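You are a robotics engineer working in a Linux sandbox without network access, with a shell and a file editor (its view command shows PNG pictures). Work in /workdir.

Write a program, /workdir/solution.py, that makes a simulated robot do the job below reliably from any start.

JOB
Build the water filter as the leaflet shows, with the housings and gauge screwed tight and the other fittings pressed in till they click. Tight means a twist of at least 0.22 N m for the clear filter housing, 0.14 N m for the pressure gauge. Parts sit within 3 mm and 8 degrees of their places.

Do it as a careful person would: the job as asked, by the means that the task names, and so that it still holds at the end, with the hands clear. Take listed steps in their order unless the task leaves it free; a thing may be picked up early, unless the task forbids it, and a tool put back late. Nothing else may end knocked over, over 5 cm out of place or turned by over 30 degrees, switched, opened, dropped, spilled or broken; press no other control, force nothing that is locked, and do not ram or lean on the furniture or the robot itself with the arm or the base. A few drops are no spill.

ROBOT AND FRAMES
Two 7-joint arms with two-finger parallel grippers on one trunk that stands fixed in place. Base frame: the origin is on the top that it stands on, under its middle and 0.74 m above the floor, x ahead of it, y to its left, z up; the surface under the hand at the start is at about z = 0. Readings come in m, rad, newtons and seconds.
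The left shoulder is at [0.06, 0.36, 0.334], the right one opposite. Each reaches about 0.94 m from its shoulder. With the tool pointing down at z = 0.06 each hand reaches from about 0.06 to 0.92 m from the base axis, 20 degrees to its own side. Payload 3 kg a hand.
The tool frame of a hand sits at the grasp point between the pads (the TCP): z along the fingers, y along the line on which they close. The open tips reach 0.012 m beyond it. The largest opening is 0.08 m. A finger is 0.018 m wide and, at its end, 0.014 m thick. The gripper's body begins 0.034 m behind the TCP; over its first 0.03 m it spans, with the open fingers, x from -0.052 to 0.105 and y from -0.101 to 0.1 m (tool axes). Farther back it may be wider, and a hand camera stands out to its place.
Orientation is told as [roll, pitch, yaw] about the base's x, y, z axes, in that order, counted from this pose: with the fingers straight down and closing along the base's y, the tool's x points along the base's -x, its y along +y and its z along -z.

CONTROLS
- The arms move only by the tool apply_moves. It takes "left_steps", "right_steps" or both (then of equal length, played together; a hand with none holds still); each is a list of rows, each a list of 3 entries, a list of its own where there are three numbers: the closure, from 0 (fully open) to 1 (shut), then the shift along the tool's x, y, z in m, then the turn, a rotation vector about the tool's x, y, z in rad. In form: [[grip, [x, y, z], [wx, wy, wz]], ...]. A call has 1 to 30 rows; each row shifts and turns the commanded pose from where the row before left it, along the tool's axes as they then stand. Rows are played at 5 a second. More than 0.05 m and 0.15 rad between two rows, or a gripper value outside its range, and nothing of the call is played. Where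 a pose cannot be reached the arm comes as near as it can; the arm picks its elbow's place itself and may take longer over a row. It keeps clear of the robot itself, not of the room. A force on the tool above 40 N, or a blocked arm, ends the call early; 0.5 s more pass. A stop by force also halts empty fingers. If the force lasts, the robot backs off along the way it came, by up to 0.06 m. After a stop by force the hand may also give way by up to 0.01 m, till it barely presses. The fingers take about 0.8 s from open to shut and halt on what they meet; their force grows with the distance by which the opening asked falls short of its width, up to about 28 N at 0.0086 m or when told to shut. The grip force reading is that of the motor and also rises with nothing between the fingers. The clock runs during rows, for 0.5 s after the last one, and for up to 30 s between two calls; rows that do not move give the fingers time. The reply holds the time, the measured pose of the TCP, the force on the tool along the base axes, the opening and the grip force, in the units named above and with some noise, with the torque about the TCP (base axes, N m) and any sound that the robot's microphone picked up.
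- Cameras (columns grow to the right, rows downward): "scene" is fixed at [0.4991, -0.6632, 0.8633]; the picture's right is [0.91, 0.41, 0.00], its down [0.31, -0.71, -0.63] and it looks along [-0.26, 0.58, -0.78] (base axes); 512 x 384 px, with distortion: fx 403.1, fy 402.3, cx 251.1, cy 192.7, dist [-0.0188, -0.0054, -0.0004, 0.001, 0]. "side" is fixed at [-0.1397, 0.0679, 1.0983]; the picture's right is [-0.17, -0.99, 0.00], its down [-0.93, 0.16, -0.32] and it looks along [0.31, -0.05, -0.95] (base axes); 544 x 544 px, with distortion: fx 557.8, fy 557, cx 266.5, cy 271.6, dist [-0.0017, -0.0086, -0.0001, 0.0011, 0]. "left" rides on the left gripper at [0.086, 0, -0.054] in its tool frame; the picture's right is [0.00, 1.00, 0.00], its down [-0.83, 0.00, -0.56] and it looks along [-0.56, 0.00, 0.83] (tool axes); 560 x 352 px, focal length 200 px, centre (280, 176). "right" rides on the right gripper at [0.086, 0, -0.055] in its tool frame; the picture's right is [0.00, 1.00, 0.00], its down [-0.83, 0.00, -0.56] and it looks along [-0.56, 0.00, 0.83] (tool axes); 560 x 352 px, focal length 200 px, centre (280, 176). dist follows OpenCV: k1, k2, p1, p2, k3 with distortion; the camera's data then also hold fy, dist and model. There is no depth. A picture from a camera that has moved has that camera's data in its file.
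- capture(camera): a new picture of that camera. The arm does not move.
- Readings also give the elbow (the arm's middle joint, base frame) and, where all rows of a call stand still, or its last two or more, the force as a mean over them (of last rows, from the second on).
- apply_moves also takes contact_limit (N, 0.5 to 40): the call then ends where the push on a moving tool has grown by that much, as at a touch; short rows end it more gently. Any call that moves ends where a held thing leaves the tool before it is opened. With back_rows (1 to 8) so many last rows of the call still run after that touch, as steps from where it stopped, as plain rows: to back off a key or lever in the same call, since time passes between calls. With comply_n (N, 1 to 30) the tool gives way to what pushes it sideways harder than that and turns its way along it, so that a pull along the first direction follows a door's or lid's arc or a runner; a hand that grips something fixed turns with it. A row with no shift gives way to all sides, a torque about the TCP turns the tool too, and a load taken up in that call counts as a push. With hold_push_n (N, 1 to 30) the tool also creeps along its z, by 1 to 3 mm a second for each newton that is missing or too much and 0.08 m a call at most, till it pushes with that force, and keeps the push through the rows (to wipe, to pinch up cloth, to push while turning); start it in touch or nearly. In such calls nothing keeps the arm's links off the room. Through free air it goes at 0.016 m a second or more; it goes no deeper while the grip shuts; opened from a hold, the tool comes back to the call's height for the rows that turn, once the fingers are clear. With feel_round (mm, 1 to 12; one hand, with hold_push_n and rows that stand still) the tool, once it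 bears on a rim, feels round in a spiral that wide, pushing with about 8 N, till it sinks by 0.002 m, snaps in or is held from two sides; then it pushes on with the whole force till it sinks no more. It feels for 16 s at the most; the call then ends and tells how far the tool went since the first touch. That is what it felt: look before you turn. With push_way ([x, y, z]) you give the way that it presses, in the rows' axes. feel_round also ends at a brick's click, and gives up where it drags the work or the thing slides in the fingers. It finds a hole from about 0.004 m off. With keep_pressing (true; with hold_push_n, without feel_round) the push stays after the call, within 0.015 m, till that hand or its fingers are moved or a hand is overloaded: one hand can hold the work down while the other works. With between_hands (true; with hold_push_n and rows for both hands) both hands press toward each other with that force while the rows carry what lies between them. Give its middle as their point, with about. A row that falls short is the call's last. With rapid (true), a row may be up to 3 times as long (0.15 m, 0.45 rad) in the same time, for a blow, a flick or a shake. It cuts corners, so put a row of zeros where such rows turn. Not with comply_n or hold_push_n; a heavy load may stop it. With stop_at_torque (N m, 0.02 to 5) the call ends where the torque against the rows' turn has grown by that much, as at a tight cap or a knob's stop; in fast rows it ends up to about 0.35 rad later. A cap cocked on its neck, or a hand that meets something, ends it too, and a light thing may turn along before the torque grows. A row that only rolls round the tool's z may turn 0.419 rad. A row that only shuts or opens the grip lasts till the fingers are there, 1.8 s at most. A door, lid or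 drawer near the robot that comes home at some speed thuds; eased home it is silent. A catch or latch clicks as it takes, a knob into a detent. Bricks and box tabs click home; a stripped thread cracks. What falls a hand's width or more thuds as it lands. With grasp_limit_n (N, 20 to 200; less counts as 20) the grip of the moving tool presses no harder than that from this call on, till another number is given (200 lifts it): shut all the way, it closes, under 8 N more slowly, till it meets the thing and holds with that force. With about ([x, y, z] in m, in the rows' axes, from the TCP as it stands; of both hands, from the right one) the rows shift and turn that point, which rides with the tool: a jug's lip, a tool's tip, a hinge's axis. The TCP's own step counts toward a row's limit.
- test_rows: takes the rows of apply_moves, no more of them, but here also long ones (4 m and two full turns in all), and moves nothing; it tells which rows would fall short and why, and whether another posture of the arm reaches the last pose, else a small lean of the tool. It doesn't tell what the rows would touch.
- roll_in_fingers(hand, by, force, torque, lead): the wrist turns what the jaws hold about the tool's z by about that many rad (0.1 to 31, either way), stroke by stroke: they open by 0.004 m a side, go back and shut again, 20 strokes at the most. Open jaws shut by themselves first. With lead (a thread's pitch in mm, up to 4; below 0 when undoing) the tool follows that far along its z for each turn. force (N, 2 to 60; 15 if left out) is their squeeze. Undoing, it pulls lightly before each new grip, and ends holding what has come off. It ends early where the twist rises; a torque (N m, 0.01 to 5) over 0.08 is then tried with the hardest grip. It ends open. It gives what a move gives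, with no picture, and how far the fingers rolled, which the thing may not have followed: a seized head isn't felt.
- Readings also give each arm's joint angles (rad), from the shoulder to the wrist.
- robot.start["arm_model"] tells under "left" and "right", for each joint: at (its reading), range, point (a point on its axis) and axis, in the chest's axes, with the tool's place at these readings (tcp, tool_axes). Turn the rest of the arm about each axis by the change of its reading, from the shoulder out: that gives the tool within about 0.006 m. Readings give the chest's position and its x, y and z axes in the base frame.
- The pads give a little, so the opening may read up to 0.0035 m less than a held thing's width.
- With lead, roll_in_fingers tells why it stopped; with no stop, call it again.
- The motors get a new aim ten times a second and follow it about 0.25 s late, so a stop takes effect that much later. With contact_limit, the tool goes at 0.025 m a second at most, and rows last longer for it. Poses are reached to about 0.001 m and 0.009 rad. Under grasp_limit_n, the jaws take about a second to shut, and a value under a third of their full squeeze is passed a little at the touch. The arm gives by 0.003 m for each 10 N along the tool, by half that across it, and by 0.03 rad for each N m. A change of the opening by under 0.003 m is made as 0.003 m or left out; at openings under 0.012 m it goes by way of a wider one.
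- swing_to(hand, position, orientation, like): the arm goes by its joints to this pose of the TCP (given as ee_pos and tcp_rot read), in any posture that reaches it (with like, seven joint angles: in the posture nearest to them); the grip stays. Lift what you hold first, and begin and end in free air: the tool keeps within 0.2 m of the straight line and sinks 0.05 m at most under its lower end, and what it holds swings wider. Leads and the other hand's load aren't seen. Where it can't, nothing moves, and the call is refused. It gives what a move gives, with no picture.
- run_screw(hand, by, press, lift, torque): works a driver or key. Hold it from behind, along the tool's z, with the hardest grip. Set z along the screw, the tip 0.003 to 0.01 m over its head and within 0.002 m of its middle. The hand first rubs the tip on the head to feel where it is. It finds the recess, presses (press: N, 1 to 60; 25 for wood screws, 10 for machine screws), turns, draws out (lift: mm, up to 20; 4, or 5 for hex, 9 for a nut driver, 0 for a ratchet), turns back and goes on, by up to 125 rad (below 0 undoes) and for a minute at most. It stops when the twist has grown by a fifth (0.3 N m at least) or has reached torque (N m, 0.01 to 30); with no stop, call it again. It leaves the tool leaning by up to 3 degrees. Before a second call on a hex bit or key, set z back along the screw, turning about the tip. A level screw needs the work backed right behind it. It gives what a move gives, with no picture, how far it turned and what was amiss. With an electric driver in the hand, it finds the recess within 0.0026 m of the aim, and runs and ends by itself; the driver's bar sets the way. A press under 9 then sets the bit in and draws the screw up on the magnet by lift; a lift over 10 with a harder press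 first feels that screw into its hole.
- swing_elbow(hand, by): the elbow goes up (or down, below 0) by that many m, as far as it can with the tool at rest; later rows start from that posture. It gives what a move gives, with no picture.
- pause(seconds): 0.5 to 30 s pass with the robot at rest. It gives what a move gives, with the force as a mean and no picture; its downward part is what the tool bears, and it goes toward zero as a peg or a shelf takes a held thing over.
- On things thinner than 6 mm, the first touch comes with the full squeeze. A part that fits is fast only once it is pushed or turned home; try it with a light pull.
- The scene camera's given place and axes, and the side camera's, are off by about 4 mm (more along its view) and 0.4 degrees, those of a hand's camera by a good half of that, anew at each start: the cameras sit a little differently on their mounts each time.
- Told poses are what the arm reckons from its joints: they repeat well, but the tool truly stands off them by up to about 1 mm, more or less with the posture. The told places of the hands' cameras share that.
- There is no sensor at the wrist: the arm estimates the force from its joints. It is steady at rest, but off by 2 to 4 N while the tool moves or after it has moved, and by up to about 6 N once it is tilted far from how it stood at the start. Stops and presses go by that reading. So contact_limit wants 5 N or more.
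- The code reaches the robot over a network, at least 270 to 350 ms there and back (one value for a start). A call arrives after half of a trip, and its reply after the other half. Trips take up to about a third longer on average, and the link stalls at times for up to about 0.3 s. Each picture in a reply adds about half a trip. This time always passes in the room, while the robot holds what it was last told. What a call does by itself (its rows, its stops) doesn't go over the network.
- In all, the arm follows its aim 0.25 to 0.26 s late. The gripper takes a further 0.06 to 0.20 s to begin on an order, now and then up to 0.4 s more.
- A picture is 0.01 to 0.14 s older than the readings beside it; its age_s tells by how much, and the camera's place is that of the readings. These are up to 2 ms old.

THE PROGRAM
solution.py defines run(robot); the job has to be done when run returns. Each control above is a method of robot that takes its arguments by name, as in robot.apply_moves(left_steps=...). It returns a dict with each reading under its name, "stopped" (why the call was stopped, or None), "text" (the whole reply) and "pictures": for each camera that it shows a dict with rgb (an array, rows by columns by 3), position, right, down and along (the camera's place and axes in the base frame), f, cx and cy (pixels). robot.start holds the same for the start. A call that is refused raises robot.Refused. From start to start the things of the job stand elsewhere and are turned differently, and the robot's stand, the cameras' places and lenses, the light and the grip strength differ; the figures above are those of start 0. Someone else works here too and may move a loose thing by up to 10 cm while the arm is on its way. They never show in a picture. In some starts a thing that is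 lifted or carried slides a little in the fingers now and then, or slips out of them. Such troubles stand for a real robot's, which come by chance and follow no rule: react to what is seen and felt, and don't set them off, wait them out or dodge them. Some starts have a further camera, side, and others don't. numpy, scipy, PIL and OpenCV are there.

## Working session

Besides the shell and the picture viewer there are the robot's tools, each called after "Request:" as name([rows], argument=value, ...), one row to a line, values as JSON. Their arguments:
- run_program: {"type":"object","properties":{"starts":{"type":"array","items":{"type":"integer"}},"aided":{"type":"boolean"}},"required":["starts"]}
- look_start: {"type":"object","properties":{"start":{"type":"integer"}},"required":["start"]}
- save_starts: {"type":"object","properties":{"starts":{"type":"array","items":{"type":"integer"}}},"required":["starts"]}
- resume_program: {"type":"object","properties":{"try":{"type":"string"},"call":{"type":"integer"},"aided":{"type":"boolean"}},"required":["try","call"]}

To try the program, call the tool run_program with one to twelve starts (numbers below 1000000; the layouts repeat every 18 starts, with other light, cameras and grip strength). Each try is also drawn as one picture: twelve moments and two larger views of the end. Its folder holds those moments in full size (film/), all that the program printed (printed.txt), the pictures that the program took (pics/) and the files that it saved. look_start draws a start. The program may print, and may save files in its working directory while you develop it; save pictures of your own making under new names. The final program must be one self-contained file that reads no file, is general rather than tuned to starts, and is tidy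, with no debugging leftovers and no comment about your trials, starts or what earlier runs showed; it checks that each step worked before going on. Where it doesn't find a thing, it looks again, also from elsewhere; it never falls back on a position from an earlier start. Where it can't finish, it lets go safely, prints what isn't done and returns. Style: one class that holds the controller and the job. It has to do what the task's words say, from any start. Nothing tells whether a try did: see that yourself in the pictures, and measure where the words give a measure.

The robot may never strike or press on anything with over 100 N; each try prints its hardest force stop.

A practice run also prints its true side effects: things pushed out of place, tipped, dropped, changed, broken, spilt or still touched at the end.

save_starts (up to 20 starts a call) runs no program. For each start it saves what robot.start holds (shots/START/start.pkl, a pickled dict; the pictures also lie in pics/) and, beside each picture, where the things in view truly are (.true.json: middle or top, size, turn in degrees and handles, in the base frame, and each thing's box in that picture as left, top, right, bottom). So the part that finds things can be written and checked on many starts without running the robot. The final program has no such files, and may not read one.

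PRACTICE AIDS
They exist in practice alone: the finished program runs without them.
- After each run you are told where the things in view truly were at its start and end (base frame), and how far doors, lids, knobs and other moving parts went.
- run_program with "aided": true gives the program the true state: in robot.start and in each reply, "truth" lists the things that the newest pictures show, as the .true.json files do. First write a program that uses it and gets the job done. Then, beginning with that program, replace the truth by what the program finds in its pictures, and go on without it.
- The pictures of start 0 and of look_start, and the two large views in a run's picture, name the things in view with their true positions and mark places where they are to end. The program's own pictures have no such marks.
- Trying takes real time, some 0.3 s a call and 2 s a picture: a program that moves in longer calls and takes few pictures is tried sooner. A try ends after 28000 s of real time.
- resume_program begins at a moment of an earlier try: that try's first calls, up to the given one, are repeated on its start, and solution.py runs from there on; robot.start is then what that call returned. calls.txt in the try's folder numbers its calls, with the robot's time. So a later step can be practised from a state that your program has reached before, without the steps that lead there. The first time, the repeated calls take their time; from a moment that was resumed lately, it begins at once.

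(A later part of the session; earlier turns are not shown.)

```bash
cd /workdir; wc -l src/*; ls runs | tail -15
```

```text
   256 src/10_geometry.py
    93 src/20_models.py
    93 src/30_vision.py
    76 src/32_colour.py
   338 src/34_search.py
    45 src/36_track.py
   113 src/40_arm.py
   341 src/42_plan.py
   108 src/44_ways.py
   637 src/60_builder.py
    73 src/90_dev.py
  2173 total
014_start19
014_start25
014_start43
014_start7
015_start1
016_start1
017_start1
018_start1
018_start12
018_start13
018_start15
018_start16
018_start2
018_start7
018_start8
```

```bash
cd /workdir; cat src/20_models.py src/42_plan.py
```

```text
# ----------------------------------------------------------------- things

def finger_blocks(opening):
    half = opening / 2 / MM
    steps = ((9, 0, 14, -9, 12), (10, 6, 21, -19, -9), (11, 10, 27, -35, -19))
    return [block((-w, side * (half + inner), top), (w, side * (half + outer), tip))
            for side in (-1, 1) for w, inner, outer, top, tip in steps]


def pad_lines():
    """Edges of the open fingers that their own camera sees."""
    lines = (((8.7, 41.5, 9.83), (8.7, 52.8, 9.83)), ((8.7, 49.28, -5.1), (8.7, 49.28, 7.8)),
             ((8.7, 54.32, -2.5), (8.7, 54.32, 7.8)), ((8.7, 54.32, -3.46), (10.4, 67.05, -26)),
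             ((-8, 41.5, -6.6), (-8, 47.8, -6.6)), ((-6, 47.03, -6.6), (6, 47.03, -6.6)))
    return make_shape([rod(*np.multiply(line, (1, side, 1)), 0, rims="") for line in lines for side in (-1, 1)],
                      step=1.5 * MM)


PALM = [block((-19, -102, -60), (19, 102, -34))]
PAD_LINES = pad_lines()
CAMERA_PLACE = np.array([86, 0, -54]) * MM

DECK = 34
COLLARS = {"cream": (-86, 24), "black": (0, 24), "green": (86, 24)}
PORTS = {"elbow": (-120, -44), "gauge": (-60, -44), "stopper": (0, -44), "knob": (60, -44), "spout": (120, -44)}
# Sockets on the parts boards: x, y, top and bore.
SOCKETS = {"grey board": ((-42, -5, 22, 5), (52, -5, 22, 5)), "blue board": ((0, -80, 21, 5), (45, 92, 29, 6.3))}
# Length and radius of the fittings' stems.
STEMS = {"elbow": (12, 4.7), "gauge": (11, 4.5), "stopper": (10.5, 4.3), "spout": (18, 5.9)}
FURNITURE = ("base", "leaflet", "grey board", "blue board")
TWO_ENDED = ("ring", *COLLARS)
ROUND = ("housing", "stopper", "knob", "gauge", *TWO_ENDED)


def base_shape():
    rods = []
    for colour, (x, y) in COLLARS.items():
        rods += [rod((x, y, DECK), (x, y, 48.5), 23.9, bore=21.8, rims="S"),
                 rod((x, y, 37), (x, y, 50.7), 22.4, bore=21.8, rims="se"), rod((x, y, 37), (x, y, 56), 6.4),
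                 rod((x, y, DECK), (x, y, 36.9), 21.8, colour, rims="")]
    for port, radius, bore, top in (("elbow", 10, 5.1, 47.7), ("gauge", 9, 5.2, 45.5), ("stopper", 9, 4.9, 45.5),
                                    ("knob", 9, 0, 40), ("knob", 3.9, 0, 52.5), ("spout", 11, 6.2, 53.5)):
        rods.append(rod(PORTS[port] + (DECK,), PORTS[port] + (top,), radius, bore=bore, rims="SEe"))
    for z in (3.5, DECK - 3.5):
        rods += pipe([(141.5 * a, 66.5 * b, z) for a, b in ((1, 1), (-1, 1), (-1, -1), (1, -1), (1, 1))], 3.5, None)
    return make_shape(rods, [block((-145, -70, 3.5), (145, 70, DECK - 3.5), "white", edges=False),
                             block((-141.5, -66.5, 0), (141.5, 66.5, DECK), "white", edges=False)], 4 * MM)


def board_shape(name, colour, rails=()):
    sockets = [rod((x, y, 8), (x, y, top), bore + 3, bore=bore, rims="e") for x, y, top, bore in SOCKETS[name]]
    bars = [block((x - 2, -117.5, 8), (x + 2, -53.5, 15), edges=False) for x in rails]
    return make_shape(sockets, [block((-124.5, -124.5, 0), (124.5, 124.5, 8), colour)] + bars, 6 * MM)


def leaflet_shape():
    front, back = frame((0, -99 * MM, 0), turn(-30 * DEG * X)), frame((0, 96.5 * MM, 0), turn(9.5 * DEG * X))
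    return make_shape([], [block((-210.5, 0, 5.5), (210.5, 1, 303), "white", front),
                           block((-200, -1, 0), (200, 0, 265), None, back, edges=False)], 8 * MM)


def spout_shape():
    bend = [(29.8 * (1 - math.cos(a)), 0, 124.1 + 29.8 * math.sin(a)) for a in np.linspace(0, 162 * DEG, 9)]
    tube = pipe([(0, 0, 38)] + bend, 4.55, "steel")
    tube[-1].rims = "E"
    return make_shape(tube + [rod(0, 18, 5.9, "steel", rims="S"), rod(18, 37.5, 9.8, "steel")])


SHAPES = {
    "base": base_shape(),
    "robot": make_shape([rod(0, 75, 48), rod((0, 0, 75), (-120, 0, 1030), 20)]
                        + [rod((60, y, 0), (60, y, 400), 72) for y in (-360, 360)], [block((-125, -32, 75), (62, 32, 102))]),
    "berth": make_shape([rod((60, y, 40), (60, y, 430), 95) for y in (-360, 360)]),
    "walls": make_shape([], [block((0, -1700, 0), (150, 150, 1500)), block((-1200, 0, 0), (150, 150, 1500))], 1.0),
    "leaflet": leaflet_shape(),
    "grey board": board_shape("grey board", "grey", [x + side for x in (-84, 0, 84) for side in (-14.5, 14.5)]),
    "blue board": board_shape("blue board", "azure"),
    "ring": make_shape(pipe([26.8 * level(k * math.pi / 10) + 2 * Z for k in range(21)], 2, "orange"), step=6 * MM),
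    "housing": make_shape([rod(0, 11, 27.3, rims="S"), rod(11, 93, 27.3, "clear", rims="E"),
                           rod(93, 111.3, 15.3, "white", rims="E")], step=4 * MM),
    **{colour: make_shape([rod(0.7, 91.3, 20.1, colour, bore=6.8)]) for colour in COLLARS},
    "stopper": make_shape([rod(0, 10.5, 4.3, "red"), rod(10.5, 25, 7.85, "red")], step=1.5 * MM),
    "knob": make_shape([rod(0, 12, 14.4, "blue", bore=4.5, rims="Ss"), rod(12, 17.5, 14.4, "blue", rims=""),
                        rod(17.5, 19, 14, "blue", rims="E")], step=2 * MM),
    "gauge": make_shape([rod(0, 12, 4.5, rims="S"), rod(12, 20, 6.5, rims=""), rod(20, 33.5, 20, "black"),
                         rod(33.5, 34, 17.8, "white", rims="E")]),
    "elbow": make_shape([rod(0, 12, 4.7, "white", rims="S"), rod(12, 36.5, 9.1, "white", rims="S"),
                         rod(36.5, 39, 6.5, "white", rims="E"), rod((7, 0, 29), (24.5, 0, 29), 7.6, "white", rims="E"),
                         rod((24.5, 0, 29), (28, 0, 29), 6.2, "blue", rims="E")], step=2 * MM),
    "spout": spout_shape(),
}


# ------------------------------------------------------ room for the hand

CELL, MAP_LOW, MAP_SIZE = 1.5 * MM, np.array([-0.15, -0.85]), np.array([720, 1160])
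# Margins of the fingers and of the hand's body, in cells, and what it costs to have less.
MARGINS = (((1, np.inf), (2, 1.5), (4, 0.5)), ((2, np.inf), (4, 4.0), (7, 2.0), (10, 0.8)))


def shell(rods, blocks, step, count):
    shape = make_shape(rods, blocks, step)
    return np.float32(np.vstack([shape.points[clearance(shape, shape.points) > -MM], skin(shape, count).points]))


HAND_POINTS = shell([rod(-110, -94, 32), rod(-175, -110, 44), rod((0, 0, -125), (-62, -62, -125), 16),
                     rod((30, 0, -96), (85, 0, -75), 9)],
                    [block((-20, -102, -105), (20, 102, -34)), block((-52, -16, -80), (-20, 16, -43)),
                     block((-14, -15, -28), (14, 15, 0), within=frame(CAMERA_PLACE, turn(-34 * DEG * Y)))], 8 * MM, 330)
FINGER_POINTS = shell([], finger_blocks(0.002), 4 * MM, 120)
FINGER_SIDES = np.float32(np.sign(FINGER_POINTS) * Y)


def cells_of(points):
    return np.int32((points[..., :2] - np.float32(MAP_LOW)) / np.float32(CELL) + 0.5).clip(0, MAP_SIZE - 1)


@functools.lru_cache(120)
def top_view(kind, pose_bytes):
    """The window of the map that a thing covers, and the heights of its top there."""
    shape, pose = SHAPES[kind], np.frombuffer(pose_bytes).reshape(4, 4)
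    corners = cells_of(carry(pose, shape.middle + CORNERS * shape.half))
    window = tuple(slice(low, high + 1) for low, high in zip(corners.min(0), corners.max(0)))
    spots = np.moveaxis(np.mgrid[window], 0, -1) * CELL + MAP_LOW
    eye = np.append(spots.mean((0, 1)) + 0.1, 1000)
    rays = np.pad(spots.reshape(-1, 2), ((0, 0), (0, 1))) - eye
    depth = cast(shape, local(pose, eye), rays @ pose[:3, :3]).min(1).reshape(spots.shape[:2])
    return window, np.float32(eye[2] * (1 - np.minimum(depth, 1)))


def relief(things, widest=10):
    """Height maps of the things, widened by 0, 1, 2 ... cells."""
    maps = [np.zeros(MAP_SIZE, np.float32)]
    for thing in things:
        window, heights = top_view(thing.kind, thing.pose.tobytes())
        maps[0][window] = np.maximum(maps[0][window], heights)
    for k in range(widest):
        maps.append(cv2.dilate(maps[-1], cv2.getStructuringElement((cv2.MORPH_CROSS, cv2.MORPH_RECT)[k % 2], (3, 3))))
    return maps


def headroom(maps, poses, points):
    """For each height map and pose, how far the lowest of the points stays above the map."""
    room = np.empty((len(maps), len(poses)))
    for first in range(0, len(poses), 200):
        some = np.float32(poses[first:first + 200])
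        x, y, z = (some[:, :3, :3] @ np.float32(points.T) + some[:, :3, 3:]).transpose(1, 0, 2)
        row, column = (np.int32((value - float(low)) / CELL + 0.5).clip(0, size - 1)
                       for value, low, size in zip((x, y), MAP_LOW, MAP_SIZE))
        index = row * MAP_SIZE[1] + column
        room[:, first:first + 200] = [(z - heights.take(index)).min(1) for heights in maps]
    return room


def finger_points(opening):
    return FINGER_POINTS + FINGER_SIDES * (opening / 2 - MM)


def crowding(maps, tools, points, margins, above):
    """What it costs that the points have little room when the tool comes straight down to each pose."""
    cells, prices = np.transpose(margins)
    room = headroom([maps[int(k)] for k in cells], tools, points)
    return np.where(room < np.reshape(above(cells), (-1, 1)), prices[:, None], 0).sum(0)


def hand_costs(maps, own, tools, grip):
    """For each tool pose at a part, what the hand's place costs and how wide the fingers may open there."""
    costs = (np.arccos(np.clip(-tools[:, 2, 2], -1, 1)) / (45 * DEG)) ** 2 + 15 * tools[:, 2, 1] ** 2
    costs += np.clip(2.2 - 5 * tools[:, 2, :3] @ unit(CAMERA_PLACE), 0, 2.5)
    costs[(tools[:, 2, 2] > 0.1) | (np.abs(tools[:, 2, 1]) > 0.6)] = np.inf
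    openings, live = np.zeros(len(tools)), np.isfinite(costs)
    costs[live] += crowding(maps, tools[live], HAND_POINTS, MARGINS[1], lambda cells: 0.7 * CELL * cells)
    live = np.isfinite(costs)
    costs[live] += crowding(own, tools[live], HAND_POINTS, [(2, np.inf)], lambda cells: 0.003)
    costs[live] += crowding(maps, tools[live], finger_points(grip.width), MARGINS[0][:1], lambda cells: 0.0004)
    live = np.isfinite(costs)
    widths, tries = grip.width + 2 * MM * np.array(grip.gaps), []
    for rank, points in enumerate(map(finger_points, widths)):
        tries.append(0.6 * rank + crowding(maps, tools[live], points, MARGINS[0], lambda cells: 0.0004)
                     + crowding(own, tools[live], points, MARGINS[0][:1], lambda cells: 0.0004))
    costs[live] += np.min(tries, 0)
    openings[live] = widths[np.argmin(tries, 0)]
    return costs, openings


def arm_room(chain, postures, things, idle):
    """How far the arm stays from the things, and arm and hand from the idle arm."""
    frames = joint_frames(chain, postures)
    balls = arm_balls(frames)
    room = room_round(things + [idle], balls.reshape(-1, 3), 0.13).reshape(balls.shape[:2])
    room = np.minimum(room, balls[..., 2]) - ARM_RADII
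    hand = frames[:, 7, :3] @ np.array([(0, -0.09, -0.07, 1), (0, 0.09, -0.07, 1), (0.1, 0, -0.07, 1)]).T
    hand_room = room_round([idle], hand.transpose(0, 2, 1).reshape(-1, 3), 0.06).reshape(-1, 3) - 0.01
    return np.minimum(room.min(1), hand_room.min(1))


def arm_costs(chain, postures, things, idle):
    costs = posture_costs(chain, postures)
    live = np.isfinite(costs)
    room = arm_room(chain, postures[live], things, idle)
    costs[live] += np.where(room > 0, 1.5 * np.exp(-np.abs(room) / 0.015), np.inf)
    return costs


def reach_costs(chain, tools, rise, things, idle, thorough=False):
    """What it costs the arm to come down by `rise` to each tool pose, and its posture there."""
    tries = []
    for style in itertools.product((1, -1), (0, -0.7, 0.7) if thorough else (0,)):
        postures = rung = postures_for(chain, tools, *style)
        costs = arm_costs(chain, postures, things, idle)
        for height in (rise / 2, rise):
            rung = follow(chain, rung, frame(height * Z) @ tools)
            costs = np.maximum(costs, arm_costs(chain, rung, things, idle))
        tries.append((costs, postures))
    costs, postures = map(np.array, zip(*tries))
    best = costs.argmin(0), np.arange(len(tools))
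    return costs[best], postures[best]


# ------------------------------------------------------------------ grips

def hold(width, tips, cost=0.0, beyond=None, aside=0, spins=(0,), leans=(0, 90), gaps=(9, 4), back=0):
    """A way to hold a part, in mm and degrees: the fingertips come down to the height `tips` of the upright
    part and pass its axis by at most `beyond`. The hand leans about the line of closing, either way, and
    draws `back` from the part before it rises."""
    leans = {side * lean for lean in range(leans[0], leans[1] + 1, (*leans, 15)[2]) for side in (-1, 1)}
    return Record(width=width, tips=tips, cost=cost, beyond=beyond, aside=aside, spins=spins, leans=leans, gaps=gaps,
                  back=back)


def barrel_holds(width, *heights):
    return ([hold(width, tips, 0.3 + 0.1 * rank ** 2, gaps=(12, 5)) for rank, tips in enumerate(heights)]
            + [hold(width, tips, 1.5, 5, leans=(45, 135), gaps=(12, 5)) for tips in (5, 38, 70)])


HOLDS = {
    "ring": [hold(3.6, tips, cost, aside=side * 26.5, leans=(0, 45), gaps=(5, 3.2))
             for tips, cost in ((-2.5, 0), (0.7, 2.5)) for side in (-1, 1)],
    **{colour: barrel_holds(40.2, 55, 45, 66, 76) for colour in COLLARS},
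    "housing": [hold(30.8, 98), hold(30.8, 98, 1.5, 3, leans=(60, 90), gaps=(10, 7, 4))] + barrel_holds(54.6, 73, 50),
    "elbow": [hold(37.1, tips, cost, beyond, side * -9.45, (side * 90,), leans) for side in (-1, 1)
              for tips, cost, beyond, leans in ((18, 0, None, (0, 60)), (21, 0.3, 7, (36, 90, 6)), (21, 2, 4, (45, 135)))]
    + [hold(18.2, 18, 0.5, spins=(0, 180), leans=(0, 60))],
    "gauge": [hold(39.5, 16), hold(39.5, 21, 0.5), hold(39.5, 18, 1.5, 5, leans=(45, 180))],
    "stopper": [hold(15.2, 12.5), hold(15.2, 15.5, 1.0), hold(15.2, 12.5, 0.4, 5, leans=(30, 135))],
    "knob": [hold(29, 2.5), hold(29, 8, 0.8), hold(29, 12, 2.0), hold(29, 2.5, 0.8, 8, leans=(30, 180))],
    "spout": [hold(9.3, 100, 0.5, spins=(-40, 40, 140, 220), leans=(30, 60), gaps=(26, 18)),
              hold(9.3, 70, spins=(-30, 0, 30, 150, 180, 210), leans=(45, 90), gaps=(18, 9)),
              hold(9.3, 121, 6, spins=(0, 180), leans=(0, 45)),
              *[hold(9.3, tips, 1.5, spins=(-90, 90), leans=(60, 105), back=28) for tips in (70, 90)]],
}


@functools.lru_cache(None)
def grips_of(kind):
    """All the poses of the tool in a part's frame at which it may be held."""
    grips = []
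    for way in HOLDS[kind]:
        for spin, lean in itertools.product(way.spins, np.radians(sorted(way.leans))):
            sine, cosine = abs(math.sin(lean)), math.cos(lean)
            depth, span = 9 * sine + max(12 * cosine, -9 * cosine), 12 * sine + 9 * abs(cosine)
            shy = max(0, span - (way.beyond or span))
            if kind == "ring" and lean:
                bite = 2.5 - way.tips
                shy = 12 * sine - 9 * cosine + (min(18 * cosine, bite * cosine / sine) - bite * sine / cosine) / 2
            place = np.array([shy * np.sign(lean), way.aside, way.tips + depth]) * MM
            pose = frame(axes=turn(spin * DEG * Z)) @ frame(place, turn(lean * Y) @ DOWN)
            eye = carry(pose, CAMERA_PLACE)
            blind = length(eye[:2]) < 0.045 and kind != "ring" or kind == "spout" and eye[0] > 3 * abs(eye[1])
            grips.append(Record(pose=pose, width=way.width * MM, gaps=way.gaps, back=way.back * MM,
                                cost=way.cost + blind * (8 if kind == "spout" else 0.8)))
    return grips


def rough_grips(part):
    """Grips right across a small part that does not stand, wherever two of its sides face each other."""
    grips, points = [], carry(part.pose, np.vstack([part.shape.points, probes(part.kind).hull]))
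    for spin in spins(24) if part.shape.reach < 0.04 and part.pose[2, 2] < 0.9 and part.kind != "ring" else ():
        along = points @ spin[:, 1]
        ends = np.array([points[np.abs(along - end) < MM].mean(0) for end in (along.min(), along.max())])
        tips = max(points[:, 2].min() + 0.0025, ends[:, 2].min() - 0.008)
        for lean in np.radians(range(-45, 46, 15)) if angle_between(ends[1] - ends[0], spin[:, 1]) < 20 * DEG else ():
            place = np.append(ends.mean(0)[:2], tips + 0.009 * abs(math.sin(lean)) + 0.012 * math.cos(lean))
            grips.append(Record(pose=inverse(part.pose) @ frame(place, spin @ turn(lean * Y) @ DOWN),
                                width=np.ptp(along), gaps=(8, 4), back=0.0, cost=2.5))
    return grips


def alike_poses(kind, pose, flips=True):
    """The poses at which a part is much the same to the fingers, among them those that let them close level."""
    if kind not in ROUND:
        droop = np.clip(-pose[2, 0] * pose[2, 1], -0.2, 0.2)
        return (pose @ frame(axes=turn(droop * Z)))[None]
    slope = pose[2, :2] if length(pose[2, :2]) > 0.1 else pose[0, :2]
    poses = [pose @ frame(axes=turn((azimuth_of(slope) + k * 15 * DEG) * Z)) for k in range(24)]
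    if flips and kind in TWO_ENDED:
        poses += [pose @ turned(np.eye(4), turn(math.pi * Y), SHAPES[kind].middle) for pose in poses]
    return np.array(poses)


# ------------------------------------------------------------------ plans

SKEWS = np.array([(0, 0, 0), (0, 0, 7.5)])


def failure_costs(arm, tools):
    """What it costs that poses are like those at which the arm has failed."""
    costs = np.zeros(len(tools))
    for tool in arm.failures:
        near = np.linalg.norm(tools[:, :3, 3] - tool[:3, 3], axis=1) < 0.02
        costs += near * 12 * np.exp(-np.sum((tools - tool)[:, :3, :3] ** 2, (1, 2)) / 0.3)
    return costs


def best_stances(scene, kind, pose, grips, rise, taking=False):
    """For each arm and each of the numbered grips, the easiest stance at a part with the given pose.

    The scene holds the arms that may be used, the other things with their maps, and stances that have failed.
    """
    own, poses, stances = relief([make_thing(kind, pose)], 2), alike_poses(kind, pose, taking), []
    if taking and scene.thorough:
        poses = np.concatenate([poses @ turned(np.eye(4), turn(skew * DEG), SHAPES[kind].middle) for skew in SKEWS])
    for number, grip in grips.items():
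        tools = poses @ grip.pose
        costs, openings = hand_costs(scene.maps, own, tools @ frame(-grip.back * (not taking) * Z), grip)
        if grip.back:
            costs = np.maximum(costs, hand_costs(scene.maps, scene.maps, tools, grip)[0])
        stances += [Record(grip=grip, number=number, part=poses[k], tool=tools[k], opening=openings[k], cost=costs[k])
                    for k in np.flatnonzero(np.isfinite(costs))]
    best = {}
    for arm in scene.arms * bool(stances):
        tools = np.array([stance.tool for stance in stances])
        costs, postures = reach_costs(arm.chain, tools, rise, scene.things, arm.idle_twin, scene.thorough)
        for stance, cost, posture in zip(stances, costs + failure_costs(arm, tools), postures):
            key = arm.name, stance.number
            if stance.cost + cost < (best[key].cost if key in best else np.inf):
                best[key] = Record(**{**vars(stance), "cost": stance.cost + cost}, arm=arm, posture=posture, rise=rise)
    return best


def best_move(takes, puts):
    """The easiest pair of stances that share an arm and a grip; its cost is infinite if there is none."""
    moves = [Record(take=takes[key], put=put, cost=takes[key].cost + put.cost + put.grip.cost)
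             for key, put in puts.items() if key in takes]
    return min(moves, key=lambda move: move.cost, default=Record(cost=np.inf))


def at_rest(kind, pose):
    """A seen pose, set upright and down on the table, a board or its rails where it nearly is so."""
    way = Z * np.sign(pose[2, 2])
    if kind != "spout" and angle_between(pose[:3, 2], way) < 6 * DEG:
        pose = turned(pose, turn_onto(pose[:3, 2], way), carry(pose, SHAPES[kind].middle))
    levels = (1, 9, 16, DECK + 1) if kind == "ring" else (0, 8, DECK)
    drop = min((foot_of(kind, pose) - height * MM for height in levels), key=abs)
    return shifted(pose, -drop * Z * (-0.004 < drop < 0.002))


def open_spots(maps, kind, old_place, count=4):
    """Flat places with room round them, within easy reach, where a part may be set down."""
    heights, reach = maps[0][::4, ::4], SHAPES[kind].reach
    spots = np.moveaxis(np.indices(heights.shape), 0, -1) * 4 * CELL + MAP_LOW
    flat = cv2.morphologyEx(heights, cv2.MORPH_GRADIENT, np.ones((3, 3))) < 0.001
    to_step, to_thing, to_tall = (4 * CELL * cv2.distanceTransform(np.uint8(mask), cv2.DIST_L2, 5) for mask in
                                  (flat & (heights < 0.01), maps[2][::4, ::4] < 0.02, maps[2][::4, ::4] < 0.06))
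    from_arm = np.hypot(spots[..., 0] - 0.06, np.abs(spots[..., 1]) - 0.36)
    merit = to_tall.clip(0, 0.16) + to_thing.clip(0, 0.08) - 2 * (np.abs(from_arm - 0.39) - 0.06).clip(0)
    merit -= (np.abs(spots[..., 1]) - 0.3).clip(0) + (0.1 - np.linalg.norm(spots - old_place[:2], axis=2)).clip(0)
    merit[(to_step < 0.6 * reach + 0.01) | (np.abs(spots[..., 1]) > 0.52) | (spots[..., 0] < 0.2)] = -np.inf
    for _ in range(count):
        best = np.unravel_index(merit.argmax(), merit.shape)
        if np.isfinite(merit[best]):
            yield np.append(spots[best], heights[best])
        merit[np.linalg.norm(spots - spots[best], axis=2) < 0.12] = -np.inf


def spins(count):
    return [turn(2 * math.pi * k / count * Z) for k in range(count)]


def stations(scene, part):
    """Poses at which a part can be left for a new grip, each with the depth by which it sinks in there."""
    kind, axes = part.kind, part.pose[:3, :3]
    loose = [thing for thing in scene.things if thing.kind in HOLDS]
    for foot in socket_feet(kind, scene.things):
        if room_round(loose, foot[None] + 0.015 * Z)[0] > 0.025:
            yield from ((frame(foot, spin), STEMS[kind][0] * MM) for spin in spins(1 if kind in ROUND else 6))
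    if abs(axes[2, 2]) < 0.55:
        axes = turn_onto(axes[:, 2], unit(axes[:, 2] * (1, 1, 0))) @ axes
    standing, lying = [np.eye(3)] * (kind not in STEMS), [spin @ axes for spin in spins(4) if abs(axes[2, 2]) < 0.9]
    spots = list(open_spots(scene.maps, kind, middle_of(part)))
    for axes, spot in [*itertools.product(standing, spots), *itertools.product(lying, spots[:2])]:
        place = (spot - axes @ part.shape.middle) * (1, 1, 0) + (spot[2] - foot_of(kind, frame(axes=axes))) * Z
        yield frame(place, axes), 0.0


def plan_move(scene, part, goal, depth, detour, takes=None):
    """The next move of a part toward its goal: straight there or, where that is easier by `detour`, to a station.

    A part that is not round may also wait loosely in its goal, turned another way. With no goal, it is put aside.
    """
    def stances(pose, sink, keys, final=False):
        found = best_stances(scene, part.kind, pose, {number: grips[number] for _, number in keys}, sink + 0.04)
        for stance in found.values():
            stance.depth, stance.final = sink, final
            stance.cost += 5 * (sink > 0) * (carry(stance.tool, CAMERA_PLACE)[2] < pose[2, 3] + 0.015)
        return found

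    def by_way_of(pose, sink, keys, ends):
        found = stances(pose, sink, keys)
        if found and goal is not None:
            numbered = {number: grips[number] for _, number in ends}
            rest = best_move(best_stances(scene, part.kind, pose, numbered, 0.05, True), ends).cost
            for stance in found.values():
                stance.cost += rest + detour
        return found

    grips = dict(enumerate(grips_of(part.kind) + rough_grips(part)))
    takes = takes or best_stances(scene, part.kind, part.pose, grips, 0.05, True)
    grips.update({stance.number: stance.grip for stance in takes.values()})
    keys = [(None, number) for number in grips if takes]
    puts = {} if goal is None else stances(goal, depth, keys, True)
    least = sum(min((stance.cost for stance in side.values()), default=0) for side in (takes, puts)) + detour
    if part.kind not in ROUND and puts and best_move(takes, puts).cost > least + 2:
        for found in [by_way_of(goal @ frame(0.005 * Z, spin), depth - 0.005, keys, puts) for spin in spins(8)[1:]]:
            puts.update({key: put for key, put in found.items() if key not in puts or put.cost < puts[key].cost})
    best = best_move(takes, puts)
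    for pose, sink in stations(scene, part) if takes else ():
        if best.cost < least + 4:
            break
        best = min(best, best_move(takes, by_way_of(pose, sink, takes, puts)), key=lambda move: move.cost)
    best.part = part
    return best
```

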